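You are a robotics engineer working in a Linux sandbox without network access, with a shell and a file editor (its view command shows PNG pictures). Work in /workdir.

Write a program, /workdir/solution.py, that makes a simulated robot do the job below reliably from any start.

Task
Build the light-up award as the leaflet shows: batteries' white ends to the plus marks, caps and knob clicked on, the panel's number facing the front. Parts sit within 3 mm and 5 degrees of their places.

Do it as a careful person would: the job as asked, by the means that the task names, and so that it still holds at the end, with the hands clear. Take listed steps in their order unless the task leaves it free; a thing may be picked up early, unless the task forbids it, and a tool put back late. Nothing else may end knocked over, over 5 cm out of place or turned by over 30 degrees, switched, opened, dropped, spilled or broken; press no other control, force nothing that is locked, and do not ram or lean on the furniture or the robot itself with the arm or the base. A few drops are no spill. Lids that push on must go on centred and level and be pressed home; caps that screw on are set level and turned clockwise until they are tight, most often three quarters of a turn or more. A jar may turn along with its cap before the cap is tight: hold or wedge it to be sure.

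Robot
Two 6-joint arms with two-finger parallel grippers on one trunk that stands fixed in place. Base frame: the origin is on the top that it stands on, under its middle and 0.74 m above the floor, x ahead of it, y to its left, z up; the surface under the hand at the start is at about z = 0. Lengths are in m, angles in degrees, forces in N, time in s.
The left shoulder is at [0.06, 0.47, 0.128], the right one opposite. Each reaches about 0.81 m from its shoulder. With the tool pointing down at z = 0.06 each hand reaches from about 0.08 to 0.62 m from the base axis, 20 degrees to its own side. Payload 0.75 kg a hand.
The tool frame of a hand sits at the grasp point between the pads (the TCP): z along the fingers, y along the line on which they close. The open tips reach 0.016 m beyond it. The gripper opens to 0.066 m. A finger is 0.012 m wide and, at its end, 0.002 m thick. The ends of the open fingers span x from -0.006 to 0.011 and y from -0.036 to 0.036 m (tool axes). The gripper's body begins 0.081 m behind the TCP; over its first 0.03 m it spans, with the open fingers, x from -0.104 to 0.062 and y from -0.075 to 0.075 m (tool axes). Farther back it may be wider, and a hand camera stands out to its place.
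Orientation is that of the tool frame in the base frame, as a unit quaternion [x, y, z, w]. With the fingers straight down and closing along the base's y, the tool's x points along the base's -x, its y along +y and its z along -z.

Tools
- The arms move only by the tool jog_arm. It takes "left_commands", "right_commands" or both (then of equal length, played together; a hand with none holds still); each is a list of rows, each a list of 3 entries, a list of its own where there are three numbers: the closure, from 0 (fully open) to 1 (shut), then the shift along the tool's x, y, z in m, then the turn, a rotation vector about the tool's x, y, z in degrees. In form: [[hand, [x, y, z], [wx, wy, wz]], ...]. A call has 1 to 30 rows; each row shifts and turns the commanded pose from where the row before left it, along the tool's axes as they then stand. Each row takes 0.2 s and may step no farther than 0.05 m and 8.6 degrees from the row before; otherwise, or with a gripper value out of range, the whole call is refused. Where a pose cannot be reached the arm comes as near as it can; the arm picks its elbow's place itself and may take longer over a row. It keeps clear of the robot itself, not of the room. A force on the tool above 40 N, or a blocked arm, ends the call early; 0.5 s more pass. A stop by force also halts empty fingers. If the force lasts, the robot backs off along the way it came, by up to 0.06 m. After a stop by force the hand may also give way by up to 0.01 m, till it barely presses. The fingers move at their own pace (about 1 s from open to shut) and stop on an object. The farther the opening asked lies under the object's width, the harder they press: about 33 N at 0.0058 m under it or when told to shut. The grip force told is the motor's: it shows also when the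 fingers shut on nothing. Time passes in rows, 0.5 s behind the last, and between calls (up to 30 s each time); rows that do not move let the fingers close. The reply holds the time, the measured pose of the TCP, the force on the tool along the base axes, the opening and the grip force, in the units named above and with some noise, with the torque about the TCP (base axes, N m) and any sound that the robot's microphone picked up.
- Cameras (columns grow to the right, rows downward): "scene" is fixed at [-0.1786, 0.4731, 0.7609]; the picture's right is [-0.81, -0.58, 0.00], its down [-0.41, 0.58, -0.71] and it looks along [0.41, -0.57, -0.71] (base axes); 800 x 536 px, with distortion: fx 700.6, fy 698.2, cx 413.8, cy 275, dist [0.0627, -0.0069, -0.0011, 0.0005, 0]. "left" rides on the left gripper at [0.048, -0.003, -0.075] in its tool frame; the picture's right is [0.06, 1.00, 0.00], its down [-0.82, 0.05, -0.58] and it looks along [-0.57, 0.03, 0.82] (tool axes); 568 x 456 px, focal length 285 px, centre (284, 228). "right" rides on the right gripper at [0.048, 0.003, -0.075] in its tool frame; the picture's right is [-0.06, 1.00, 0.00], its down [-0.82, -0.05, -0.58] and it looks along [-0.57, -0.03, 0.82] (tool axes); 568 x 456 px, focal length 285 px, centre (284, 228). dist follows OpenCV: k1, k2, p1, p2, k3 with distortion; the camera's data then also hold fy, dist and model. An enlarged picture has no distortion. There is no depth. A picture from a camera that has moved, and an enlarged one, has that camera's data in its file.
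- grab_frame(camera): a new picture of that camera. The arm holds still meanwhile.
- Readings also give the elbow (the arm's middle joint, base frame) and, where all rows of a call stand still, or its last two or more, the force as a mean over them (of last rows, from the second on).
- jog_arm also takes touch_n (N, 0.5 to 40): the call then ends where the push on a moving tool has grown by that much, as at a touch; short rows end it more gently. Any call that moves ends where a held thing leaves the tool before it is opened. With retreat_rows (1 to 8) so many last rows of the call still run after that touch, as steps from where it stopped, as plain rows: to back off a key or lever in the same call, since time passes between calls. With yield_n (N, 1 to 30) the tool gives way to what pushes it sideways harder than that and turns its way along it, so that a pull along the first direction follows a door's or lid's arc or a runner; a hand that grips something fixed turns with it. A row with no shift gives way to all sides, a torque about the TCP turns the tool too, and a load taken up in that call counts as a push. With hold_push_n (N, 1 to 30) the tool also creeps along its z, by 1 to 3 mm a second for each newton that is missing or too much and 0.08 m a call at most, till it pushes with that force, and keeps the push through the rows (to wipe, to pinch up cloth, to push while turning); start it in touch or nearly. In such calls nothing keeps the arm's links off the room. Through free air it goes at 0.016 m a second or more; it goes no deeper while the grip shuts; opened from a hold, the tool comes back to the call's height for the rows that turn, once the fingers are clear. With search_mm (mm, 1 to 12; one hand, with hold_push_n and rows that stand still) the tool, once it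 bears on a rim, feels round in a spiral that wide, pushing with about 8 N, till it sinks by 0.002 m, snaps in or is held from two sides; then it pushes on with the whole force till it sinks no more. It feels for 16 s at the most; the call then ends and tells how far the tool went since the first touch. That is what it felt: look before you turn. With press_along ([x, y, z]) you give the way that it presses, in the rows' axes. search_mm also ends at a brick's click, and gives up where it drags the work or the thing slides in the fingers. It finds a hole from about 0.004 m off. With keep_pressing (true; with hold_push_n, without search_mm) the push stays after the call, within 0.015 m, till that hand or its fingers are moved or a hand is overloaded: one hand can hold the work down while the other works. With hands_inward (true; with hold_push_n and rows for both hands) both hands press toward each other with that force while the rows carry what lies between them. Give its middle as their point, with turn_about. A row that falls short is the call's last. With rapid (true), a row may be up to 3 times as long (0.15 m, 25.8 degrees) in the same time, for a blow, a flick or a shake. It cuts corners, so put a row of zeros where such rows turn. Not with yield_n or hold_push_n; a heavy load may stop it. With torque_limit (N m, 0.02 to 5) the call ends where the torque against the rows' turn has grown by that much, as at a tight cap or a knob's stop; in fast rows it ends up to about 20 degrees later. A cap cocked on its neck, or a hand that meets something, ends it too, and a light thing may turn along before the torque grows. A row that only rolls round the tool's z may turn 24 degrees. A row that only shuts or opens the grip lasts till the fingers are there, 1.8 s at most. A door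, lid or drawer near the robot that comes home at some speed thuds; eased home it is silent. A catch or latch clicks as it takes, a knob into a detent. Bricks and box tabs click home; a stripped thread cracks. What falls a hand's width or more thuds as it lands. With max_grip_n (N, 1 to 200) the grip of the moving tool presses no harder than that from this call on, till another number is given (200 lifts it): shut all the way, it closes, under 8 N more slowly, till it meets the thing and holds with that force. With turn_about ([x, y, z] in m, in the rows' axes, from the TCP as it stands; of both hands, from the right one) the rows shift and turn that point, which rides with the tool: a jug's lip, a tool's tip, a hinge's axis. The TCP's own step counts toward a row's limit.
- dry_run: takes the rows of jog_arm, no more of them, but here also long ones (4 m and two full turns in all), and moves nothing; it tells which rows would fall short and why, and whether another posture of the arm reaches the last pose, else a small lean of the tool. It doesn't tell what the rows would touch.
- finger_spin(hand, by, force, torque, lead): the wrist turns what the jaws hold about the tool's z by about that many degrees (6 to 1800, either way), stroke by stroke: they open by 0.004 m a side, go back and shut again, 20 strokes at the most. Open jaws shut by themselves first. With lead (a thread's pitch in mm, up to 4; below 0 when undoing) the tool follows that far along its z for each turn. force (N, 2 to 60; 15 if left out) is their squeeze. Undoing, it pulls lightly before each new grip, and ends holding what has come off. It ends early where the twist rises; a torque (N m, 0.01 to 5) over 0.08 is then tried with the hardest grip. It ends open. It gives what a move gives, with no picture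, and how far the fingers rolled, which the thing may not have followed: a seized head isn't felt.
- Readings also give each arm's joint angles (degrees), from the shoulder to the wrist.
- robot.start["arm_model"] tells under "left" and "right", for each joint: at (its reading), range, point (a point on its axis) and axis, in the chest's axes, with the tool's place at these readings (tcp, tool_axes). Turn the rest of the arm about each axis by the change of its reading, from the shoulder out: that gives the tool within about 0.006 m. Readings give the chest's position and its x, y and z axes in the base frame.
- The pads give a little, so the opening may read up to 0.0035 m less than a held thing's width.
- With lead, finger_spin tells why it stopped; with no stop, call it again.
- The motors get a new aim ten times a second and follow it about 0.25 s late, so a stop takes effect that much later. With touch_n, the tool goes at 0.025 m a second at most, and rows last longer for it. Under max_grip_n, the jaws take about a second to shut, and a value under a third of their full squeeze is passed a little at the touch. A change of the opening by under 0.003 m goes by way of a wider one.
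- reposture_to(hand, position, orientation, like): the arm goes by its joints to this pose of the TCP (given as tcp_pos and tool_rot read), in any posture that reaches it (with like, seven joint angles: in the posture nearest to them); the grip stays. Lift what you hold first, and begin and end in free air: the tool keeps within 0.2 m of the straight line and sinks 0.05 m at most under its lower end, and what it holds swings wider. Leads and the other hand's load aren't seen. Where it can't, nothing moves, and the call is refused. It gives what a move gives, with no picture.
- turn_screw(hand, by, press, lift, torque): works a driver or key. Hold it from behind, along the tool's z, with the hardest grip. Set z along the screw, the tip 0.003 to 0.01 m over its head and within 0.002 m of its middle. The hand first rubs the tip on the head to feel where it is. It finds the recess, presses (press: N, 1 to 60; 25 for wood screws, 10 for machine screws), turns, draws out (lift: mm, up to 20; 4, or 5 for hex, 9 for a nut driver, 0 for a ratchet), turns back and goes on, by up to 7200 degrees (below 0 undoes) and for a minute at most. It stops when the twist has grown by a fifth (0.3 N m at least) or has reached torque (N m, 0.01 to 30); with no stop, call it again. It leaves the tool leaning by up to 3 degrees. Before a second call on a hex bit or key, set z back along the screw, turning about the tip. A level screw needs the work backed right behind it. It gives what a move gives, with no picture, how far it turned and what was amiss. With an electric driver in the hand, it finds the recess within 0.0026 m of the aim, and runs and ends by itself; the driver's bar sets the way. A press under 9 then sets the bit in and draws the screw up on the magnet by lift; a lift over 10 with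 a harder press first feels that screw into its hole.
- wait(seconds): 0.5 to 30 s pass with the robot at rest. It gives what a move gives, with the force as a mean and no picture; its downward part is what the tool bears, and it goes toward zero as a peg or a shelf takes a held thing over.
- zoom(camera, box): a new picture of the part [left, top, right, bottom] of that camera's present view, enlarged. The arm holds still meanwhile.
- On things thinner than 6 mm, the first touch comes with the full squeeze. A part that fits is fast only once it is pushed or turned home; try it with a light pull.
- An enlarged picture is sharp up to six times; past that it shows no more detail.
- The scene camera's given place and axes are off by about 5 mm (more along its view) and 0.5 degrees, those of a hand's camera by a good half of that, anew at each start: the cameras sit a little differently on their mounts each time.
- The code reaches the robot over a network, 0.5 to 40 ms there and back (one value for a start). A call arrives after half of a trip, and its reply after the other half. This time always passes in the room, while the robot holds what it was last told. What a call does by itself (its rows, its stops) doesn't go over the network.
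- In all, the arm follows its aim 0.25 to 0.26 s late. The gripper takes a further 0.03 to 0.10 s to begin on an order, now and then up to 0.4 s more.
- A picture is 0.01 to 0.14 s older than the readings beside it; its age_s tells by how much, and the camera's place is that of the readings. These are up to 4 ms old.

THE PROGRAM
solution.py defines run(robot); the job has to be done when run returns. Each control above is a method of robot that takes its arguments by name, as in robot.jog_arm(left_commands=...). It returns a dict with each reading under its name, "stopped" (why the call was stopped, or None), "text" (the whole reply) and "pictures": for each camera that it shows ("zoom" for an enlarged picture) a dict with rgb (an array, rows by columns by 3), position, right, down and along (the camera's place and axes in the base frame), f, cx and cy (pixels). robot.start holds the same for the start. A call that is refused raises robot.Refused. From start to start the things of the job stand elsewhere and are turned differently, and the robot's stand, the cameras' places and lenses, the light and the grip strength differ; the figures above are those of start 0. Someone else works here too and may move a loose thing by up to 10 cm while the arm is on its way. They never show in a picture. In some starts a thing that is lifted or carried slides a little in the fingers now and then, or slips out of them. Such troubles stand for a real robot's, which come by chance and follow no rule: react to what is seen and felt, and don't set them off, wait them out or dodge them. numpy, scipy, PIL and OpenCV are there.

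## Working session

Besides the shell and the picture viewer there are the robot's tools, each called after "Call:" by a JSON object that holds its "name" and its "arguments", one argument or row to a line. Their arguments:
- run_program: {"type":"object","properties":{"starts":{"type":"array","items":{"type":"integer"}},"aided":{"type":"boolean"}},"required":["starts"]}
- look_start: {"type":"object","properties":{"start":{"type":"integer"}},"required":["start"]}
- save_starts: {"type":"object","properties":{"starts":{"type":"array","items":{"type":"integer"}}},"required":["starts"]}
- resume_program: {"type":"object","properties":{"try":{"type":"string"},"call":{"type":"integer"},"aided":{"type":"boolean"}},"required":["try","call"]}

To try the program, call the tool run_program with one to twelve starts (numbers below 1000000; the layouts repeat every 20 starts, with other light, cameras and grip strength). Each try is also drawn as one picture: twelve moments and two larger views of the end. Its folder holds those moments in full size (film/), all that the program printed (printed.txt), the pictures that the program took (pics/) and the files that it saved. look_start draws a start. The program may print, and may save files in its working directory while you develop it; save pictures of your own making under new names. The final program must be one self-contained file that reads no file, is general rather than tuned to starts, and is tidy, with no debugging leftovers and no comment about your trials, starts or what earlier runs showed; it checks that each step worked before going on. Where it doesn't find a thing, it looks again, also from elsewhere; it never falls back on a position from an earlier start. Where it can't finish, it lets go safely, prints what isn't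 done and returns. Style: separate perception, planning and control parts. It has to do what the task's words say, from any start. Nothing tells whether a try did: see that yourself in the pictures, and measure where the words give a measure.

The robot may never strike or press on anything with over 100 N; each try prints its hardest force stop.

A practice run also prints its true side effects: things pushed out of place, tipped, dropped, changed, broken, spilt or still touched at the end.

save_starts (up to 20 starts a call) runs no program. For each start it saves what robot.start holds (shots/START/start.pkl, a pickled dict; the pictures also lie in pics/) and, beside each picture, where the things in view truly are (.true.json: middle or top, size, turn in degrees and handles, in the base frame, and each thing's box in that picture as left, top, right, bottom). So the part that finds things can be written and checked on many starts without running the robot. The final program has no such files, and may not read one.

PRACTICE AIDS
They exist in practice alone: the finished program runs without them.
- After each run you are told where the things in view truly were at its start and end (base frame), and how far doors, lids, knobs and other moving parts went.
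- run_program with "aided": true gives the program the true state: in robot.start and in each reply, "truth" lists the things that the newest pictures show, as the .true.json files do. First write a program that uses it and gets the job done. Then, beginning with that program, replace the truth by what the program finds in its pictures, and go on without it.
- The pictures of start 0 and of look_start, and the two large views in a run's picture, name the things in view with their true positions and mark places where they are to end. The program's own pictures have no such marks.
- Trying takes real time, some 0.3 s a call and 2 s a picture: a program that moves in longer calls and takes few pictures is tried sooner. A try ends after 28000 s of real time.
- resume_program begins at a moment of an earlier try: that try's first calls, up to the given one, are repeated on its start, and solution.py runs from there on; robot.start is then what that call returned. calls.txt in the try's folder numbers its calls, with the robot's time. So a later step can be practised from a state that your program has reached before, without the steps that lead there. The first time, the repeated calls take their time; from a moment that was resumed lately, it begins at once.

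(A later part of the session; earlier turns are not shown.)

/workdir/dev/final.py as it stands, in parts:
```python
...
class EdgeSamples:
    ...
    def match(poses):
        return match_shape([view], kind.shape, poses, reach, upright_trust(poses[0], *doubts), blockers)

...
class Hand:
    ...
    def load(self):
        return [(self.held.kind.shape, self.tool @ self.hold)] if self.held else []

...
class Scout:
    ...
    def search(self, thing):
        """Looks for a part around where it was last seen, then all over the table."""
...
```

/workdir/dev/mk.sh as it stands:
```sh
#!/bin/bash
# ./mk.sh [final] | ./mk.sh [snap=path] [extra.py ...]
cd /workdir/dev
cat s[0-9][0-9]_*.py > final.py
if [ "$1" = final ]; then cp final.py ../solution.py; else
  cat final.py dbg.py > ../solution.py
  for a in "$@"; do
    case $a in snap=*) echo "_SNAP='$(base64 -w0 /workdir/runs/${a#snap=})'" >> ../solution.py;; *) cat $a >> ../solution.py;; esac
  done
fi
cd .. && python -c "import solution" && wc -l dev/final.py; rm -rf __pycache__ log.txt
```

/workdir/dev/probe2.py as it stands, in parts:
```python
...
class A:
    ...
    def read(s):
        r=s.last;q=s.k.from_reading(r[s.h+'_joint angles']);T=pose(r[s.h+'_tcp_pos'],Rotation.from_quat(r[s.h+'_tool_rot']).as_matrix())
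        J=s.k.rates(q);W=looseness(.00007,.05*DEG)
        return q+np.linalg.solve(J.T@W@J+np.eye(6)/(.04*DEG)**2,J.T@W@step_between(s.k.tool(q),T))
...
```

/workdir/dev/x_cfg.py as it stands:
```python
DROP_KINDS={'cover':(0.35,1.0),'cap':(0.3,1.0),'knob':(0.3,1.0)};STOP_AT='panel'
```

Call:
{"name": "run_program", "arguments": {
  "starts": [411,428,429,433]
}}

```text
start 411: the program ran to its end; ended at 822 s after 499 calls; force stops 0; side effects: none; picture: runs/056_start411/film.png
truly, at the start (base frame, m): led bar middle [0.234, 0.174, 0.023], turned -46.0 degrees; slotted cover middle [0.379, -0.443, 0.031], turned 84.0 degrees; engraved panel middle [0.492, 0.15, 0.082], turned -90.0 degrees; teal battery middle [0.517, -0.048, 0.022], turned -40.0 degrees; teal battery middle [0.489, 0.02, 0.022], turned 5.0 degrees; dome cap middle [0.273, -0.202, 0.022], turned -74.0 degrees; dome cap middle [0.284, -0.249, 0.022], turned -62.0 degrees; dimmer knob middle [0.284, -0.365, 0.023], turned 70.0 degrees; light base middle [0.357, -0.1, 0.038], turned -90.0 degrees; light kit board middle [0.377, -0.1, 0.019], turned -90.0 degrees; light-up award leaflet middle [0.667, -0.054, 0.133], turned -87.0 degrees
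truly, at the end (base frame, m): led bar middle [0.377, -0.101, 0.029], turned 90.0 degrees; slotted cover middle [0.358, -0.101, 0.054], turned -90.0 degrees; engraved panel middle [0.492, 0.15, 0.082], turned -90.0 degrees; dome cap middle [0.376, -0.182, 0.058], turned -117.0 degrees; dome cap middle [0.376, -0.02, 0.058], turned 93.0 degrees; dimmer knob middle [0.33, -0.182, 0.06], turned 81.0 degrees; light base middle [0.358, -0.101, 0.038], turned -90.0 degrees; light kit board middle [0.377, -0.1, 0.019], turned -90.0 degrees; light-up award leaflet middle [0.667, -0.054, 0.133], turned -87.0 degrees
While fitting the cover, the right arm stopped: injected drop at 0.69.
While fitting the cover, the left arm stopped: stopped in row 9 (left hand): the held thing left the tool; the commanded pose is now the measured one.
While fitting the cap, the right arm stopped: injected drop at 0.57.
While fitting the cap, it does not lie quite as it was seen.
While fitting the knob, the right arm stopped: injected drop at 0.31.
reached panel

start 428: the program ran to its end; ended at 1130 s after 624 calls; force stops 0; side effects: none; picture: runs/056_start428/film.png
truly, at the start (base frame, m): led bar middle [0.184, 0.238, 0.007], turned 67.0 degrees; slotted cover middle [0.428, -0.315, 0.033], turned -127.0 degrees; engraved panel middle [0.492, 0.25, 0.082], turned -90.0 degrees; teal battery middle [0.535, 0.143, 0.022], turned 11.0 degrees; teal battery middle [0.231, 0.136, 0.022], turned -164.0 degrees; dome cap middle [0.279, -0.098, 0.022], turned -100.0 degrees; dome cap middle [0.292, -0.24, 0.022], turned -90.0 degrees; dimmer knob middle [0.292, -0.31, 0.023], turned -90.0 degrees; light base middle [0.357, 0.0, 0.038], turned -90.0 degrees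; light kit board middle [0.377, 0.0, 0.019], turned -90.0 degrees; light-up award leaflet middle [0.675, 0.038, 0.133], turned -91.0 degrees
truly, at the end (base frame, m): led bar middle [0.374, -0.001, 0.029], turned 90.0 degrees; slotted cover middle [0.357, -0.001, 0.054], turned -90.0 degrees; engraved panel middle [0.492, 0.25, 0.082], turned -90.0 degrees; dome cap middle [0.375, 0.081, 0.058], turned -6.0 degrees; dome cap middle [0.375, -0.081, 0.058], turned 151.0 degrees; dimmer knob middle [0.329, -0.081, 0.06], turned 110.0 degrees; light base middle [0.357, 0.0, 0.038], turned -90.0 degrees; light kit board middle [0.377, 0.0, 0.019], turned -90.0 degrees; light-up award leaflet middle [0.675, 0.038, 0.133], turned -91.0 degrees
While fitting the cover, the right arm stopped: injected drop at 0.93.
While fitting the cap, the left arm stopped: injected drop at 0.85.
While fitting the knob, the right arm stopped: injected drop at 0.53.
reached panel

start 429: the program ran to its end; ended at 709 s after 450 calls; force stops 0; side effects: none; picture: runs/056_start429/film.png
truly, at the start (base frame, m): led bar middle [0.427, 0.41, 0.023], turned 48.0 degrees; slotted cover middle [0.451, -0.119, 0.034], turned 94.0 degrees; engraved panel middle [0.492, 0.35, 0.082], turned -90.0 degrees; teal battery middle [0.22, 0.246, 0.022], turned -14.0 degrees; teal battery middle [0.155, 0.274, 0.007], turned -73.0 degrees; dome cap middle [0.285, -0.034, 0.022], turned -119.0 degrees; dome cap middle [0.304, -0.085, 0.022], turned 82.0 degrees; dimmer knob middle [0.304, -0.22, 0.023], turned 149.0 degrees; light base middle [0.357, 0.1, 0.038], turned -90.0 degrees
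truly, at the end (base frame, m): led bar middle [0.376, 0.1, 0.029], turned -90.0 degrees; slotted cover middle [0.359, 0.098, 0.054], turned -90.0 degrees; engraved panel middle [0.492, 0.35, 0.082], turned -90.0 degrees; dome cap middle [0.376, 0.018, 0.058], turned 83.0 degrees; dome cap middle [0.376, 0.18, 0.058], turned 53.0 degrees; dimmer knob middle [0.33, 0.018, 0.06], turned 63.0 degrees; light base middle [0.358, 0.099, 0.038], turned -90.0 degrees; light kit board middle [0.377, 0.1, 0.019], turned -90.0 degrees; light-up award leaflet middle [0.656, 0.094, 0.133], turned -91.0 degrees
While fitting the cover, the left arm stopped: injected drop at 0.60.
While bringing in the cover, the left arm stopped: stopped in row 3 (left hand): the held thing left the tool; the commanded pose is now the measured one.
While fitting the cap, the left arm stopped: injected drop at 0.68.
While fitting the knob, the right arm stopped: injected drop at 0.59.
reached panel

start 433: the program ran to its end; ended at 783 s after 453 calls; force stops 0; side effects: none; picture: runs/056_start433/film.png
truly, at the start (base frame, m): led bar middle [0.311, 0.394, 0.023], turned -130.0 degrees; slotted cover middle [0.335, -0.15, 0.033], turned -79.0 degrees; engraved panel middle [0.442, 0.35, 0.082], turned -90.0 degrees; teal battery middle [0.345, 0.273, 0.022], turned 72.0 degrees; teal battery middle [0.168, 0.201, 0.022], turned -139.0 degrees; dome cap middle [0.228, -0.065, 0.022], turned -124.0 degrees; dome cap middle [0.242, -0.14, 0.022], turned -90.0 degrees; dimmer knob middle [0.228, -0.219, 0.023], turned -148.0 degrees; light base middle [0.307, 0.1, 0.038], turned -90.0 degrees; light kit board middle [0.327, 0.1, 0.019], turned -90.0 degrees
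truly, at the end (base frame, m): led bar middle [0.326, 0.099, 0.029], turned -90.0 degrees; slotted cover middle [0.308, 0.099, 0.054], turned -90.0 degrees; engraved panel middle [0.442, 0.35, 0.082], turned -90.0 degrees; dome cap middle [0.325, 0.181, 0.058], turned -24.0 degrees; dome cap middle [0.325, 0.019, 0.058], turned 123.0 degrees; dimmer knob middle [0.279, 0.019, 0.06], turned -123.0 degrees; light base middle [0.307, 0.1, 0.038], turned -90.0 degrees; light kit board middle [0.327, 0.1, 0.019], turned -90.0 degrees; light-up award leaflet middle [0.63, 0.017, 0.133], turned -91.0 degrees
While fitting the cover, the right arm stopped: injected drop at 0.90.
While fitting the cap, the left arm stopped: injected drop at 0.96.
While fitting the knob, the right arm stopped: injected drop at 0.92.
reached panel
```

```bash
cd /workdir/dev; echo "DROP_KINDS={'LED bar':(0.55,1.0),'battery':(0.55,1.0)};STOP_AT='cover'" > x_cfg.py; ./mk.sh x_cfg.py x_drop.py
```

```text
2509 dev/final.py
```

Call:
{"name": "run_program", "arguments": {
  "starts": [440,441,442,443,444,445,446,447]
}}

```text
start 440: the program ran to its end; ended at 1387 s after 748 calls; force stops 0; side effects: ls cell1 on the floor; picture: runs/057_start440/film.png
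truly, at the start (base frame, m): led bar middle [0.349, -0.019, 0.023], turned -111.0 degrees; slotted cover middle [0.308, -0.314, 0.033], turned 93.0 degrees; engraved panel middle [0.392, 0.25, 0.082], turned -90.0 degrees; teal battery middle [0.351, 0.218, 0.022], turned -109.0 degrees; teal battery middle [0.253, 0.266, 0.022], turned 111.0 degrees; dome cap middle [0.199, -0.165, 0.022], turned 152.0 degrees; dome cap middle [0.192, -0.24, 0.022], turned -90.0 degrees; dimmer knob middle [0.206, -0.292, 0.023], turned -56.0 degrees; light base middle [0.257, 0.0, 0.038], turned -90.0 degrees; light kit board middle [0.277, 0.0, 0.019], turned -90.0 degrees; light-up award leaflet middle [0.569, -0.022, 0.133], turned -92.0 degrees
truly, at the end (base frame, m): led bar middle [0.274, 0.0, 0.031], turned -90.0 degrees; slotted cover middle [0.308, -0.314, 0.033], turned 93.0 degrees; engraved panel middle [0.392, 0.25, 0.082], turned -90.0 degrees; teal battery middle [0.351, 0.218, 0.022], turned -109.0 degrees; teal battery middle [0.462, 1.548, -0.733], turned -20.0 degrees; dome cap middle [0.199, -0.165, 0.022], turned 152.0 degrees; dome cap middle [0.192, -0.24, 0.022], turned -90.0 degrees; dimmer knob middle [0.206, -0.292, 0.023], turned -56.0 degrees
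While fitting the LED bar, the left arm stopped: injected drop at 0.85.
While fitting the LED bar, it does not lie quite as it was seen.
While fitting the battery, the left arm stopped: injected drop at 0.74.
While fitting the battery, the battery is not to be seen.
While fitting the battery, the battery is not to be seen.
While fitting the battery, the battery is not to be seen.
While fitting the battery, the battery is not to be seen.
While fitting the battery, the battery is not to be seen.
While fitting the battery, the battery is not to be seen.
While fitting the battery, the battery is not to be seen.
While fitting the battery, the battery is not to be seen.
While fitting the battery, the battery is not to be seen.
While fitting the battery, the battery is not to be seen.
While fitting the battery, the battery is not to be seen.
Giving up: fitting the battery did not work.
Not built in: battery, battery, cover, cap, cap, knob, panel.

start 441: the program ran to its end; ended at 1433 s after 784 calls; force stops 0; side effects: none; picture: runs/057_start441/film.png
truly, at the start (base frame, m): led bar middle [0.284, 0.208, 0.023], turned -130.0 degrees; slotted cover middle [0.433, -0.433, 0.032], turned -142.0 degrees; engraved panel middle [0.492, 0.15, 0.082], turned -90.0 degrees; teal battery middle [0.185, 0.113, 0.007], turned -52.0 degrees; teal battery middle [0.18, -0.191, 0.007], turned 64.0 degrees; dome cap middle [0.278, -0.276, 0.022], turned 111.0 degrees; dome cap middle [0.292, -0.34, 0.022], turned -90.0 degrees; dimmer knob middle [0.292, -0.41, 0.023], turned -90.0 degrees; light base middle [0.357, -0.1, 0.038], turned -90.0 degrees; light kit board middle [0.377, -0.1, 0.019], turned -90.0 degrees; light-up award leaflet middle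 [0.664, -0.113, 0.133], turned -90.0 degrees
truly, at the end (base frame, m): led bar middle [0.376, -0.099, 0.029], turned -90.0 degrees; slotted cover middle [0.433, -0.433, 0.032], turned -142.0 degrees; engraved panel middle [0.492, 0.15, 0.082], turned -90.0 degrees; teal battery middle [0.185, 0.113, 0.007], turned -52.0 degrees; teal battery middle [-0.024, -0.14, 0.007], turned -83.0 degrees; dome cap middle [0.278, -0.276, 0.022], turned 111.0 degrees; dome cap middle [0.292, -0.34, 0.022], turned -90.0 degrees; dimmer knob middle [0.292, -0.41, 0.023], turned -90.0 degrees
While fitting the LED bar, the left arm stopped: injected drop at 0.70.
While fitting the battery, the right arm stopped: injected drop at 0.85.
While fitting the battery, the battery is not to be seen.
While fitting the battery, the battery is not to be seen.
While fitting the battery, the battery is not to be seen.
While fitting the battery, the battery is not to be seen.
While fitting the battery, the battery is not to be seen.
While fitting the battery, the battery is not to be seen.
While fitting the battery, the battery is not to be seen.
While fitting the battery, the battery is not to be seen.
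While fitting the battery, the battery is not to be seen.
While fitting the battery, the battery is not to be seen.
While fitting the battery, the battery is not to be seen.
Giving up: fitting the battery did not work.
Not built in: battery, battery, cover, cap, cap, knob, panel.

start 442: the program ran to its end; ended at 493 s after 242 calls; force stops 0; side effects: none; picture: runs/057_start442/film.png
truly, at the start (base frame, m): led bar middle [0.298, 0.159, 0.023], turned -42.0 degrees; slotted cover middle [0.329, -0.319, 0.033], turned -147.0 degrees; engraved panel middle [0.392, 0.25, 0.082], turned -90.0 degrees; teal battery middle [0.405, 0.126, 0.022], turned 28.0 degrees; teal battery middle [0.145, -0.113, 0.022], turned 164.0 degrees; dome cap middle [0.192, -0.18, 0.022], turned -90.0 degrees; dome cap middle [0.191, -0.256, 0.022], turned 91.0 degrees; dimmer knob middle [0.192, -0.31, 0.023], turned -90.0 degrees; light base middle [0.257, 0.0, 0.038], turned -90.0 degrees; light kit board middle [0.277, 0.0, 0.019], turned -90.0 degrees; light-up award leaflet middle [0.558, 0.019, 0.133], turned -91.0 degrees
truly, at the end (base frame, m): led bar middle [0.276, 0.002, 0.029], turned -90.0 degrees; slotted cover middle [0.329, -0.319, 0.033], turned -147.0 degrees; engraved panel middle [0.392, 0.25, 0.082], turned -90.0 degrees; teal battery middle [0.239, -0.027, 0.032], turned -89.0 degrees; teal battery middle [0.239, 0.028, 0.032], turned -90.0 degrees; dome cap middle [0.192, -0.18, 0.022], turned -90.0 degrees; dome cap middle [0.191, -0.256, 0.022], turned 91.0 degrees; dimmer knob middle [0.192, -0.31, 0.023], turned -90.0 degrees; light base middle [0.257, 0.001, 0.038], turned -90.0 degrees; light kit board middle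 [0.277, 0.0, 0.019], turned -90.0 degrees; light-up award leaflet middle [0.558, 0.019, 0.133], turned -91.0 degrees
While fitting the LED bar, the left arm stopped: injected drop at 0.90.
While fitting the battery, the right arm stopped: injected drop at 0.91.
reached cover

start 443: the program ran to its end; ended at 877 s after 403 calls; force stops 0; side effects: none; picture: runs/057_start443/film.png
truly, at the start (base frame, m): led bar middle [0.365, 0.065, 0.023], turned 83.0 degrees; slotted cover middle [0.338, -0.319, 0.033], turned 30.0 degrees; engraved panel middle [0.392, 0.25, 0.082], turned -90.0 degrees; teal battery middle [0.134, -0.048, 0.022], turned -6.0 degrees; teal battery middle [0.175, 0.259, 0.022], turned 68.0 degrees; dome cap middle [0.174, -0.09, 0.022], turned 68.0 degrees; dome cap middle [0.192, -0.24, 0.022], turned -90.0 degrees; dimmer knob middle [0.192, -0.31, 0.023], turned -90.0 degrees; light base middle [0.257, 0.0, 0.038], turned -90.0 degrees; light kit board middle [0.277, 0.0, 0.019], turned -90.0 degrees; light-up award leaflet middle [0.558, 0.0, 0.133], turned -90.0 degrees
truly, at the end (base frame, m): led bar middle [0.274, -0.001, 0.029], turned 90.0 degrees; slotted cover middle [0.338, -0.319, 0.033], turned 30.0 degrees; engraved panel middle [0.392, 0.25, 0.082], turned -90.0 degrees; teal battery middle [0.239, 0.028, 0.032], turned -90.0 degrees; teal battery middle [0.239, -0.027, 0.032], turned -90.0 degrees; dome cap middle [0.174, -0.09, 0.022], turned 68.0 degrees; dome cap middle [0.192, -0.24, 0.022], turned -90.0 degrees; dimmer knob middle [0.192, -0.31, 0.023], turned -90.0 degrees; light base middle [0.257, 0.0, 0.038], turned -90.0 degrees; light kit board middle [0.277, 0.0,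 0.019], turned -90.0 degrees; light-up award leaflet middle [0.558, 0.0, 0.133], turned -90.0 degrees
While fitting the LED bar, the left arm stopped: injected drop at 0.93.
While fitting the battery, the left arm stopped: injected drop at 0.93.
While fitting the battery, it is no longer where it was seen.
While bringing in the battery, the right arm cannot reach its goal.
While fitting the battery, it has slid too far in the fingers.
While fitting the battery, no hand can get at it.
While fitting the battery, it lies the other way round.
While fitting the battery, it does not lie quite as it was seen.
While fitting the battery, it lies the other way round.
reached cover

start 444: the program ran to its end; ended at 910 s after 462 calls; force stops 1, the hardest at 44 N; side effects: none; picture: runs/057_start444/film.png
truly, at the start (base frame, m): led bar middle [0.346, -0.079, 0.023], turned 82.0 degrees; slotted cover middle [0.352, -0.323, 0.033], turned 73.0 degrees; engraved panel middle [0.392, 0.25, 0.082], turned -90.0 degrees; teal battery middle [0.473, 0.279, 0.007], turned -70.0 degrees; teal battery middle [0.365, 0.091, 0.022], turned 161.0 degrees; dome cap middle [0.191, -0.141, 0.022], turned -69.0 degrees; dome cap middle [0.201, -0.228, 0.022], turned 51.0 degrees; dimmer knob middle [0.192, -0.31, 0.023], turned -90.0 degrees; light base middle [0.257, 0.0, 0.038], turned -90.0 degrees; light kit board middle [0.277, 0.0, 0.019], turned -90.0 degrees; light-up award leaflet middle [0.563, -0.048, 0.133], turned -92.0 degrees
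truly, at the end (base frame, m): led bar middle [0.276, -0.002, 0.029], turned 90.0 degrees; slotted cover middle [0.352, -0.323, 0.033], turned 73.0 degrees; engraved panel middle [0.392, 0.25, 0.082], turned -90.0 degrees; teal battery middle [0.239, -0.028, 0.032], turned -90.0 degrees; teal battery middle [0.239, 0.027, 0.032], turned -90.0 degrees; dome cap middle [0.188, -0.193, 0.022], turned -60.0 degrees; dome cap middle [0.201, -0.228, 0.022], turned 51.0 degrees; light base middle [0.257, -0.001, 0.038], turned -90.0 degrees; light kit board middle [0.277, 0.0, 0.019], turned -90.0 degrees; light-up award leaflet middle [0.563, -0.048, 0.133], turned -92.0 degrees
While fitting the LED bar, the right arm stopped: injected drop at 0.95.
While fitting the battery, the left arm stopped: injected drop at 0.60.
reached cover

start 445: the program ran to its end; ended at 579 s after 307 calls; force stops 0; side effects: none; picture: runs/057_start445/film.png
truly, at the start (base frame, m): led bar middle [0.188, 0.309, 0.023], turned 6.0 degrees; slotted cover middle [0.368, -0.271, 0.034], turned 57.0 degrees; engraved panel middle [0.392, 0.25, 0.082], turned -90.0 degrees; teal battery middle [0.212, -0.131, 0.022], turned 162.0 degrees; teal battery middle [0.182, 0.112, 0.022], turned 98.0 degrees; dome cap middle [0.192, -0.18, 0.022], turned -90.0 degrees; dome cap middle [0.204, -0.226, 0.022], turned -99.0 degrees; dimmer knob middle [0.208, -0.263, 0.023], turned 81.0 degrees; light base middle [0.257, 0.0, 0.038], turned -90.0 degrees; light kit board middle [0.277, 0.0, 0.019], turned -90.0 degrees; light-up award leaflet middle [0.572, 0.0, 0.133], turned -90.0 degrees
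truly, at the end (base frame, m): led bar middle [0.275, 0.002, 0.029], turned 90.0 degrees; slotted cover middle [0.368, -0.271, 0.034], turned 57.0 degrees; engraved panel middle [0.392, 0.25, 0.082], turned -90.0 degrees; teal battery middle [0.239, -0.027, 0.032], turned -90.0 degrees; teal battery middle [0.239, 0.028, 0.032], turned -90.0 degrees; dome cap middle [0.192, -0.18, 0.022], turned -90.0 degrees; dome cap middle [0.204, -0.226, 0.022], turned -99.0 degrees; dimmer knob middle [0.208, -0.263, 0.023], turned 81.0 degrees; light base middle [0.257, 0.001, 0.038], turned -90.0 degrees; light kit board middle [0.277, 0.0, 0.019], turned -90.0 degrees; light-up award leaflet middle [0.572, 0.0, 0.133], turned -90.0 degrees
While fitting the LED bar, the left arm stopped: injected drop at 0.96.
While fitting the battery, the right arm stopped: injected drop at 0.60.
reached cover

start 446: the program ran to its end; ended at 731 s after 375 calls; force stops 0; side effects: none; picture: runs/057_start446/film.png
truly, at the start (base frame, m): led bar middle [0.574, 0.209, 0.007], turned 77.0 degrees; slotted cover middle [0.432, -0.386, 0.034], turned 139.0 degrees; engraved panel middle [0.492, 0.15, 0.082], turned -90.0 degrees; teal battery middle [0.263, -0.087, 0.022], turned 162.0 degrees; teal battery middle [0.397, 0.174, 0.022], turned -139.0 degrees; dome cap middle [0.277, -0.164, 0.022], turned 89.0 degrees; dome cap middle [0.292, -0.34, 0.022], turned -90.0 degrees; dimmer knob middle [0.292, -0.41, 0.023], turned -90.0 degrees; light base middle [0.357, -0.1, 0.038], turned -90.0 degrees; light kit board middle [0.377, -0.1, 0.019], turned -90.0 degrees; light-up award leaflet middle [0.661, -0.088, 0.133], turned -92.0 degrees
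truly, at the end (base frame, m): led bar middle [0.375, -0.1, 0.029], turned -90.0 degrees; slotted cover middle [0.432, -0.386, 0.034], turned 139.0 degrees; engraved panel middle [0.492, 0.15, 0.082], turned -90.0 degrees; teal battery middle [0.339, -0.072, 0.032], turned -90.0 degrees; teal battery middle [0.34, -0.127, 0.032], turned -90.0 degrees; dome cap middle [0.277, -0.164, 0.022], turned 89.0 degrees; dome cap middle [0.292, -0.34, 0.022], turned -90.0 degrees; dimmer knob middle [0.292, -0.41, 0.023], turned -90.0 degrees; light base middle [0.357, -0.1, 0.038], turned -90.0 degrees; light kit board middle [0.377, -0.1, 0.019], turned -90.0 degrees; light-up award leaflet middle [0.661, -0.088, 0.133], turned -92.0 degrees
While fitting the LED bar, the left arm stopped: injected drop at 0.76.
While fitting the battery, the right arm stopped: injected drop at 0.96.
reached cover

start 447: the program ran to its end; ended at 550 s after 303 calls; force stops 0; side effects: none; picture: runs/057_start447/film.png
truly, at the start (base frame, m): led bar middle [0.343, 0.172, 0.023], turned -96.0 degrees; slotted cover middle [0.31, -0.226, 0.034], turned 89.0 degrees; engraved panel middle [0.392, 0.25, 0.082], turned -90.0 degrees; teal battery middle [0.227, 0.291, 0.022], turned 49.0 degrees; teal battery middle [0.426, 0.131, 0.022], turned -132.0 degrees; dome cap middle [0.193, -0.207, 0.022], turned 105.0 degrees; dome cap middle [0.192, -0.24, 0.022], turned -90.0 degrees; dimmer knob middle [0.192, -0.31, 0.023], turned -90.0 degrees; light base middle [0.257, 0.0, 0.038], turned -90.0 degrees; light kit board middle [0.277, 0.0, 0.019], turned -90.0 degrees; light-up award leaflet middle [0.577, 0.018, 0.133], turned -92.0 degrees
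truly, at the end (base frame, m): led bar middle [0.275, -0.002, 0.029], turned -90.0 degrees; slotted cover middle [0.31, -0.226, 0.034], turned 89.0 degrees; engraved panel middle [0.392, 0.25, 0.082], turned -90.0 degrees; teal battery middle [0.239, 0.027, 0.032], turned -90.0 degrees; teal battery middle [0.24, -0.028, 0.032], turned -90.0 degrees; dome cap middle [0.193, -0.207, 0.022], turned 105.0 degrees; dome cap middle [0.192, -0.24, 0.022], turned -90.0 degrees; dimmer knob middle [0.192, -0.31, 0.023], turned -90.0 degrees; light base middle [0.258, -0.001, 0.038], turned -90.0 degrees; light kit board middle [0.277, 0.0, 0.019], turned -90.0 degrees; light-up award leaflet middle [0.577, 0.018, 0.133], turned -92.0 degrees
While fitting the LED bar, the left arm stopped: injected drop at 0.75.
While fitting the battery, the left arm stopped: injected drop at 0.71.
reached cover
```

```bash
cd /workdir/runs; md5sum ../solution.py; for s in 440 444; do echo == $s; grep -v "^\[[0-9]*\]     " 057_start$s/log.txt | awk '/DROP/{p=1} p' | cut -c1-170 | head -48; done
```

```text
a09be563acd41c08471ead95cdc90043  ../solution.py
== 440
[93] DROP LED bar 0.8484516163106778 [0.2719, 0.004, 0.0794]
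[93] SETBACK the left arm stopped: injected drop at 0.85
[95] INSTALL LED bar [18.  0.  6.] cpu 24
[95] SEARCH LED bar
[106]   fit#6 rod sup 0.94 n 188 d [ 0.1 -0.   0.  -0.1 -0.5 -0. ] sd [0.15 0.23 0.48]
[106]   glow 0.002
[106]   fit#7 rod sup 0.88 n 188 d [-0.2  1.1 -0.4  0.3 -1.3  0. ] sd [0.21 0.43 0.49]
[106]   glow 0.003
[106]   fit#8 rod sup 0.68 n 188 d [7.6 5.  2.1 0.3 0.  0.6] sd [0.28 0.57 0.49]
[106]   glow 0.002
[106]   fit#9 rod sup 0.60 n 188 d [-12.8  -1.5  -4.    0.8  -0.3  -0.1] sd [0.22 0.44 0.49]
[106]   glow 0.060
[106] FOUND LED bar [278.87   5.34  27.12] up 0.96
[106] PICK LED bar right final tilt 39 cost 9.3 [278.87   5.34  27.12]
[111]   fit#10 bar sup 0.64 n 119 d [-11.7  -2.8  -5.1   1.5  -0.5  -1.2] sd [0.34 0.22 0.54]
[111]   UP 0.96
[111] SETBACK it does not lie quite as it was seen
[111] INSTALL LED bar [18.  0.  6.] cpu 35
[111] PICK LED bar left final tilt 5 cost 5.2 [267.13   2.51  22.03]
[117]   fit#11 bar sup 0.65 n 269 d [-0.9  0.7 -0.9  0.  -2.6  2.1] sd [0.3  0.14 0.26]
[117]   UP 0.94
[118]   fit#12 base sup 0.81 n 591 d [ 0.1  0.6 -0.4  0.2 -0.1  0.1] sd [0.05 0.06 0.08]
[118]   fit#13 bar sup 0.59 n 234 d [-3.  -2.5 -2.8 -1.8 -1.7 -0.2] sd [0.56 0.27 0.55]
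[118]   fit#14 bar sup 0.56 n 244 d [-3.1  1.7 -2.8  2.1 -1.1 -0.4] sd [0.53 0.19 0.4 ]
[118] CHECK LED bar [-3.26 -2.22 -2.77 -1.83 -1.72 -0.14]
[118] INSTALL battery [-18.    27.5   17.25] cpu 41
[118] PICK battery left final tilt 0 cost 0.7 [242.66 270.75  22.25]
[122]   fit#15 battery sup 0.96 n 147 d [ 3.  -1.6  0.3  0.1  0.1 -0.8] sd [0.03 0.07 0.21]
[122]   UP 1.00
[124]   aimed [ 0.82 -0.61 -2.27 -0.51 -0.71  0.33]
[130]   fit#16 battery sup 0.91 n 109 d [ 0.1  0.  -0.2 -0.3  0.3  0.3] sd [0.03 0.07 0.14]
[130]   hold [ 4.43 -0.07 11.23] up [-1.06 -0.35]
[133] NEWKEY heard thud
[133] SOUND thud
[133] DROP battery 0.7438359327070978 [0.257, 0.1011, 0.0972]
[133] SETBACK the left arm stopped: injected drop at 0.74
[135] INSTALL battery [-18.    27.5   17.25] cpu 44
[135] SEARCH battery
[147] REVIEW
[186] FOUND battery [343.61 222.1   22.25] up 1.00
[186] SEARCH battery
[199] REVIEW
[237] SETBACK the battery is not to be seen
[237] INSTALL battery [-18.    27.5   17.25] cpu 53
[237] SEARCH battery
[249] REVIEW
[287] SETBACK the battery is not to be seen
[287] INSTALL battery [-18.    27.5   17.25] cpu 58
== 444
[99] DROP LED bar 0.9488613580420132 [0.2753, -0.0092, 0.0783]
[99] SETBACK the right arm stopped: injected drop at 0.95
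[101] INSTALL LED bar [18.  0.  6.] cpu 25
[101] SEARCH LED bar
[111] REVIEW
[151]   fit#4 rod sup 0.59 n 188 d [-1.3  3.6  0.3 -0.4  1.3  1.4] sd [0.29 0.65 0.5 ]
[151]   glow 0.000
[151]   fit#5 rod sup 0.67 n 188 d [ 0.6 -0.4 -0.2 -0.4  1.5  0.8] sd [0.39 0.29 0.48]
[151]   glow 0.000
[151]   glow 0.001
[151]   fit#6 rod sup 0.54 n 51 d [ 1.3  6.2 -0.6 -0.1  0.2  0.2] sd [0.94 1.72 0.5 ]
[151]   fit#7 rod sup 0.96 n 57 d [-0.2  1.2  0.  -0.2  0.3 -0. ] sd [1.13 0.46 0.5 ]
[151]   fit#8 rod sup 0.51 n 26 d [10.1 -3.5 -3.3  0.1 -0.  -0.1] sd [1.56 1.19 0.5 ]
[153] FOUND LED bar [256.91  -4.5   27.26] up -0.30
[153] PICK LED bar right STOP tilt 18 cost 4.7 [256.91  -4.5   27.26]
[157]   fit#9 bar sup 0.71 n 89 d [-4.7 -1.   0.   0.3  0.7  3.3] sd [0.4  0.2  0.07]
[157]   UP -0.32
[159]   aimed [-0.79 -0.8   0.11  0.43 -0.21  0.08]
[163] SETDOWN
[168]   aimed [ 0.69  1.19  0.83  0.18 -0.07  0.17]
[179] INSTALL LED bar [18.  0.  6.] cpu 32
[179] SEARCH LED bar
[190]   fit#10 rod sup 0.74 n 177 d [ 0.1  0.1  0.  -0.1 -0.8  0.1] sd [0.14 0.18 0.44]
[190]   glow 0.000
[190]   fit#11 rod sup 0.58 n 188 d [ 0.3  0.1 -0.1  0.6  1.1 -1.1] sd [0.27 0.26 0.47]
[190]   glow 0.001
[190]   fit#12 rod sup 0.57 n 188 d [ 2.5 -0.2 -0.  -0.1 -0.7  0.1] sd [0.3  0.19 0.46]
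[190]   glow 0.000
[190]   glow 0.012
[190]   fit#13 rod sup 0.93 n 188 d [-1.5  0.4 -0.2 -0.1 -1.4 -0.2] sd [0.38 0.2  0.44]
[190]   glow 0.000
[190]   glow 0.001
[193]   fit#14 rod sup 0.93 n 177 d [-1.8  0.7 -1.1 -0.1  1.1 -0.2] sd [0.22 0.15 0.18]
[193]   glow 0.001
[193]   glow 0.000
[196]   fit#15 rod sup 0.59 n 177 d [ 0.7 -0.9 -0.3 -0.1  5.2  0.2] sd [0.28 0.23 0.32]
[196]   glow 0.001
[196]   glow 0.056
[196] FOUND LED bar [ 124.49 -142.48   22.  ] up 0.00
[196] PICK LED bar right STOP tilt 0 cost 5.6 [ 124.49 -142.48   22.  ]
[199]   fit#16 bar sup 1.00 n 145 d [-0.1 -0.3  0.1 -0.2 -5.4  0.1] sd [0.34 0.11 0.06]
[199]   UP 0.09
[201]   aimed [-0.    0.34 -1.07  0.53 -0.11 -0.18]
[205] SETDOWN
[209]   aimed [ 0.43  0.4  -0.34  0.01  0.14  0.22]
[217] NEWKEY stops so far 1, the hardest at 44 N
[217] NEWKEY stopped in row 2 (right hand) the force on the tool passed its limit at 44 N (the readings are from after the stop); the commanded pose is now the measured o
[217] STOPPED stopped in row 2 (right hand): the force on the tool passed its limit at 44 N (the readings are from after the stop); the commanded pose is now the measured
```

```bash
cd /workdir/runs/057_start440/fits; python - <<'E'
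import cv2,numpy as np,pickle
ims=[]
for n in (6,9,10,11,13):
    d=pickle.load(open('%03d.pkl'%n,'rb'));im=cv2.imread('%03d.jpg'%n)
    c=np.linalg.inv(d['camera'])@d['place'][:,3];u=d['centre']+d['focal']*c[:2]/c[2];r=int(d['focal']*0.075/c[2])
    raw=cv2.imdecode(d['png'],1)[...,::-1]
    row=[]
    for x in (raw,im):
        x=cv2.getRectSubPix(np.ascontiguousarray(x),(2*r,2*r),(float(u[0]),float(u[1])));row.append(cv2.resize(x,(380,380),interpolation=cv2.INTER_CUBIC))
    ims.append(np.vstack(row))
cv2.imwrite('/tmp/m.png',np.hstack(ims))
E
cd ../..; grep -h "CHECK LED" -B3 0[45]*/log.txt | grep "bar sup" | awk 'NR%2==1{print $5}' | sort -n | uniq -c | head -20;  grep -v "^\[[0-9]*\]     . follow" 057_start444/log.txt | awk '/^\[209\]/{p=1} p' | cut -c1-170 | head -24
```

```text
      1 0.59
      1 0.78
      1 0.81
      2 0.82
      1 0.84
      2 0.85
      3 0.88
      1 0.89
      1 0.90
      2 0.92
      3 0.93
     14 0.94
     15 0.95
      3 0.96
[209]     r correct [ 124.3 -255.8   43.8] b -11.9 w 15.0 part [-117.2 -246.7   13.7]
[209]   aimed [ 0.43  0.4  -0.34  0.01  0.14  0.22]
[210]     r bear_down [ 123.9 -254.7   42.5] b -10.3 w 15.0 part [-117.7 -245.5   12.5]
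[211]     r bear_down [ 123.5 -254.1   41.6] b -8.2 w 15.0 part [-118.2 -244.8   11.6]
[212]     r bear_down [ 123.1 -253.8   39.6] b -7.1 w 15.0 part [-118.7 -244.4    9.6]
[213]     r bear_down [ 123.4 -253.1   37. ] b -5.9 w 15.0 part [-118.4 -243.6    7. ]
[214]     r bear_down [ 123.8 -252.9   35.1] b -2.9 w 15.0 part [-118.  -243.4    5. ]
[215]     r bear_down [ 124.3 -252.3   33.4] b 3.2 w 15.0 part [-117.4 -242.8    3.4]
[216]     r bear_down [ 124.7 -251.7   33.1] b 13.5 w 15.0 part [-117.  -242.2    3.1]
[217] NEWKEY stops so far 1, the hardest at 44 N
[217] NEWKEY stopped in row 2 (right hand) the force on the tool passed its limit at 44 N (the readings are from after the stop); the commanded pose is now the measured o
[217] STOPPED stopped in row 2 (right hand): the force on the tool passed its limit at 44 N (the readings are from after the stop); the commanded pose is now the measured
[217]     r open_to [ 126.4 -252.    35.1] b 15.5 w 23.8
[218]     r open_to [ 114.7 -253.7   34.7] b -11.9 w 18.0
[219]     r open_to [ 114.5 -253.7   34.6] b -11.3 w 21.8
[220] INSTALL LED bar [18.  0.  6.] cpu 34
[220] SEARCH LED bar
[222]     r open_to [  78.4 -254.3   85. ] b -14.9 w 66.0
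[231]   fit#17 rod sup 0.87 n 177 d [ 0.1 -0.5 -0.1  0.3 -2.1 -0.3] sd [0.16 0.22 0.46]
[231]   glow 0.001
[231]   fit#18 rod sup 0.67 n 188 d [-1.4 -0.7 -0.2  0.7  1.6 -0.3] sd [0.19 0.32 0.48]
[231]   glow 0.001
[231]   fit#19 rod sup 0.70 n 188 d [-0.2 -0.4  0.   0.2  0.1 -0.3] sd [0.15 0.23 0.47]
[231]   glow 0.001
```

View /tmp/m.png

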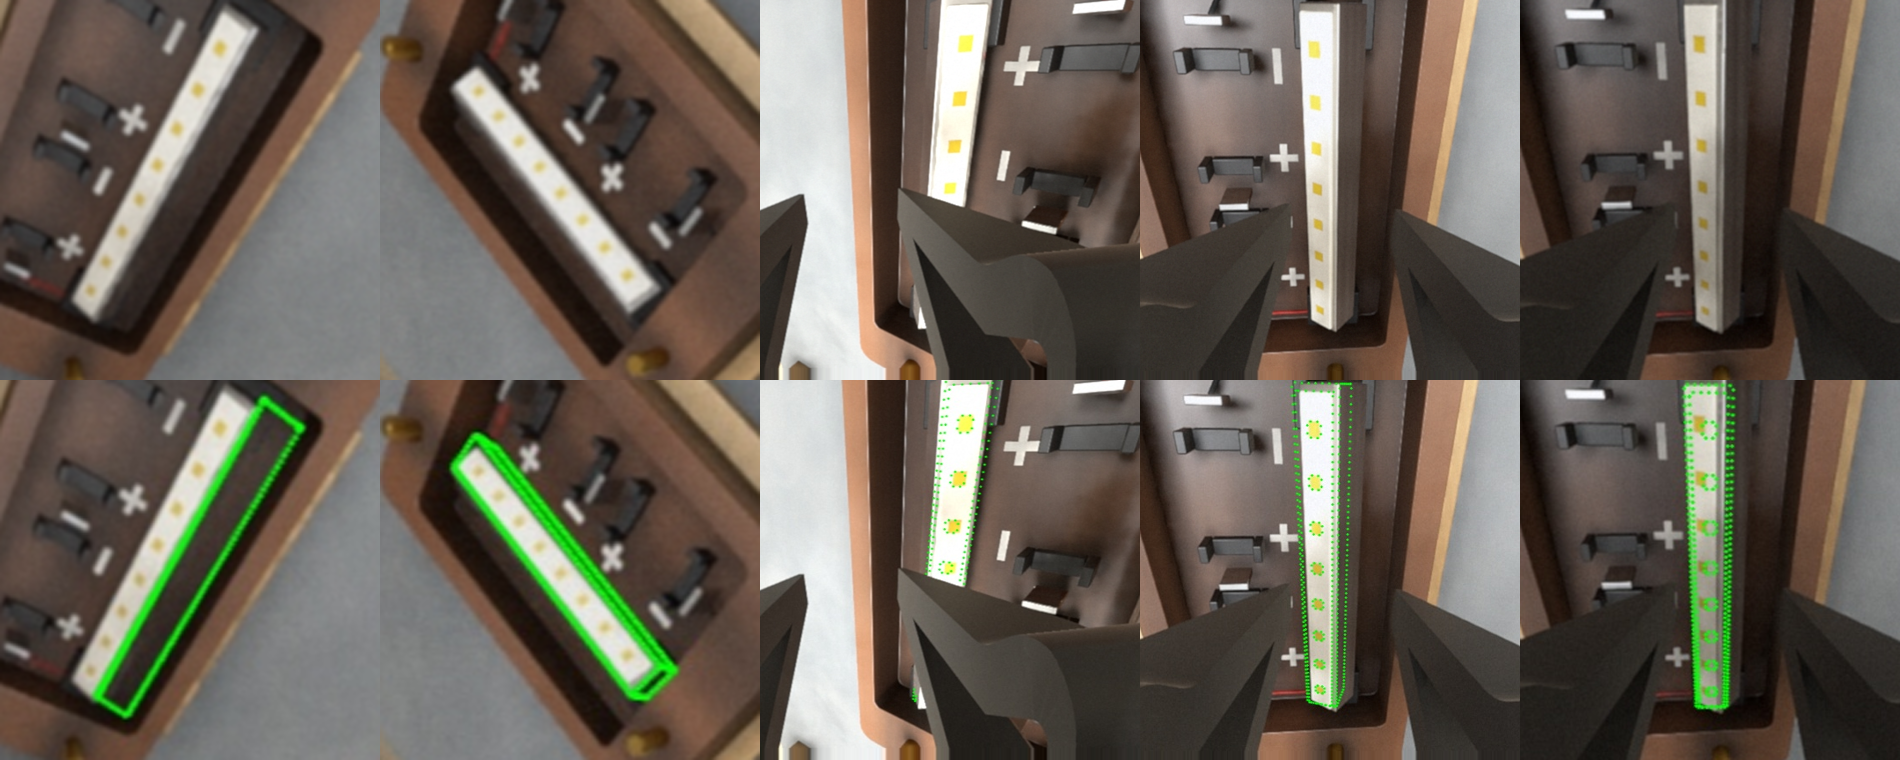

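```bash
cd /workdir/runs; python - <<'E'
import glob,re,collections,numpy as np
np.set_printoptions(precision=2,suppress=True,linewidth=200)
R=collections.defaultdict(list)
for f in sorted(glob.glob('04[3-9]_*/log.txt')+glob.glob('05*/log.txt')):
    L=open(f).read().split('\n')
    for i,l in enumerate(L):
        m=re.match(r'\[\d+\] (CHECK|INSIDE) (.*?) (\[.*\]|None)',l)
        if not m: continue
        nxt=next((x for x in L[i+1:] if re.search('INSTALL|SETBACK|PRESS|END|CHECK',x)),'')
        good='INSTALL' in nxt or 'END' in nxt or m[1]=='INSIDE'
        s=[float(re.search(r'sup (\S+)',x)[1]) for x in L[i-2:i] if ' sup ' in x]
        if m[3]=='None' or not s: print(f,l);continue
        v=np.array(m[3].strip('[]').split(),float)
        if good: R[m[1],m[2]].append((s[0] if len(s)<2 or s[1]<=s[0]+0.05 else s[1],np.hypot(*v[:2]),v[2],abs(v[3]),abs(v[4]),f))
for k,r in R.items():
    a=np.array([x[:5] for x in r]);print(k,len(a))
    for j,n in enumerate(('sup','xy','z','rx','ry')):
        s=np.sort(a[:,j]);print('   ',n,s[:5],np.median(s).round(2),s[-5:])
E
```

```text
('CHECK', 'LED bar') 50
    sup [0.59 0.78 0.81 0.82 0.82] 0.94 [0.95 0.95 0.96 0.96 0.96]
    xy [0.24 0.25 0.42 0.53 0.62] 1.11 [1.32 1.34 1.35 1.36 3.94]
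    z [-2.77 -0.6  -0.59 -0.59 -0.55] -0.32 [-0.09 -0.03  0.03  0.13  0.13]
    rx [0.06 0.09 0.1  0.12 0.14] 0.3 [0.48 0.51 0.54 0.58 1.83]
    ry [0.02 0.03 0.06 0.08 0.08] 0.72 [1.32 1.32 1.39 1.72 1.84]
('CHECK', 'battery') 96
    sup [0.83 0.83 0.84 0.85 0.87] 0.95 [0.98 0.98 0.99 0.99 1.  ]
    xy [0.05 0.06 0.07 0.08 0.09] 0.36 [0.72 0.74 1.09 1.11 1.41]
    z [-2.01 -1.77 -1.35 -0.94 -0.87] -0.07 [0.55 0.67 0.68 0.71 1.54]
    rx [0.01 0.01 0.02 0.02 0.03] 0.42 [1.7  1.7  2.07 2.23 2.72]
    ry [0. 0. 0. 0. 0.] 0.0 [0.01 0.01 0.01 0.01 0.01]
('INSIDE', 'LED bar') 59
    sup [0.69 0.71 0.72 0.76 0.77] 0.85 [0.95 0.95 0.96 0.96 0.96]
    xy [0.14 0.26 0.41 0.41 0.47] 0.75 [1.49 1.5  1.51 1.56 1.76]
    z [-1.03 -0.77 -0.74 -0.74 -0.7 ] -0.31 [6.23 6.27 6.44 6.66 6.92]
    rx [0.02 0.04 0.05 0.06 0.11] 0.54 [3.04 3.13 3.81 3.96 4.13]
    ry [0.05 0.06 0.06 0.06 0.06] 0.42 [1.05 1.07 1.09 1.09 1.15]
('INSIDE', 'battery') 105
    sup [0.77 0.79 0.81 0.83 0.83] 0.93 [0.99 0.99 0.99 0.99 0.99]
    xy [0.02 0.02 0.04 0.06 0.07] 0.43 [1.25 1.53 1.75 1.75 1.93]
    z [-1.97 -1.28 -1.25 -1.08 -1.03] 0.04 [2.4  2.64 2.79 3.1  3.43]
    rx [0.03 0.03 0.03 0.03 0.04] 0.77 [2.01 2.11 2.12 2.2  3.2 ]
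    ry [0. 0. 0. 0. 0.] 0.0 [0.01 0.01 0.01 0.01 0.02]
('CHECK', 'cover') 41
    sup [0.94 0.95 0.95 0.95 0.95] 0.96 [0.97 0.97 0.98 0.98 0.98]
    xy [0.01 0.07 0.17 0.22 0.35] 0.74 [1.21 1.31 1.35 1.47 1.52]
    z [-1.51 -0.92 -0.86 -0.85 -0.85] -0.52 [-0.33 -0.32 -0.13 -0.1   1.69]
    rx [0.01 0.06 0.07 0.07 0.07] 0.24 [0.38 0.38 0.41 0.41 0.42]
    ry [0.01 0.03 0.03 0.03 0.04] 0.1 [0.26 0.26 0.29 0.3  0.93]
('CHECK', 'cap') 80
    sup [0.79 0.8  0.83 0.84 0.85] 0.92 [0.95 0.95 0.95 0.96 0.96]
    xy [0.06 0.12 0.14 0.14 0.15] 0.34 [0.8  0.82 0.84 0.98 1.12]
    z [-2.92 -2.83 -2.54 -2.45 -2.41] -0.96 [-0.13 -0.11 -0.11  0.02  0.06]
    rx [0.   0.02 0.05 0.07 0.09] 0.38 [0.83 0.83 0.91 0.94 1.  ]
    ry [0.01 0.01 0.02 0.03 0.03] 0.34 [0.73 0.82 0.86 0.89 1.  ]
('CHECK', 'knob') 38
    sup [0.79 0.8  0.83 0.83 0.84] 0.92 [0.95 0.95 0.95 0.95 0.97]
    xy [0.07 0.07 0.09 0.09 0.1 ] 0.26 [0.37 0.39 1.08 3.84 3.84]
    z [-1.66 -0.3  -0.14 -0.09 -0.08] 0.38 [1.25 1.31 1.37 1.38 1.82]
    rx [0.   0.07 0.14 0.18 0.18] 0.42 [0.76 0.76 0.78 0.88 1.47]
    ry [0.01 0.03 0.03 0.03 0.04] 0.24 [0.54 0.71 0.76 0.79 0.81]
('CHECK', 'panel') 30
    sup [0.57 0.59 0.59 0.59 0.6 ] 0.62 [0.64 0.65 0.65 0.68 0.69]
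    xy [0.26 0.35 0.37 0.4  0.42] 0.61 [0.74 0.77 0.81 0.94 0.97]
    z [0.46 0.47 0.49 0.49 0.5 ] 0.59 [0.76 0.8  0.8  0.84 0.89]
    rx [0.01 0.01 0.01 0.02 0.02] 0.04 [0.08 0.08 0.1  0.11 0.13]
    ry [0.   0.01 0.01 0.02 0.02] 0.12 [0.19 0.21 0.21 0.22 0.22]
```

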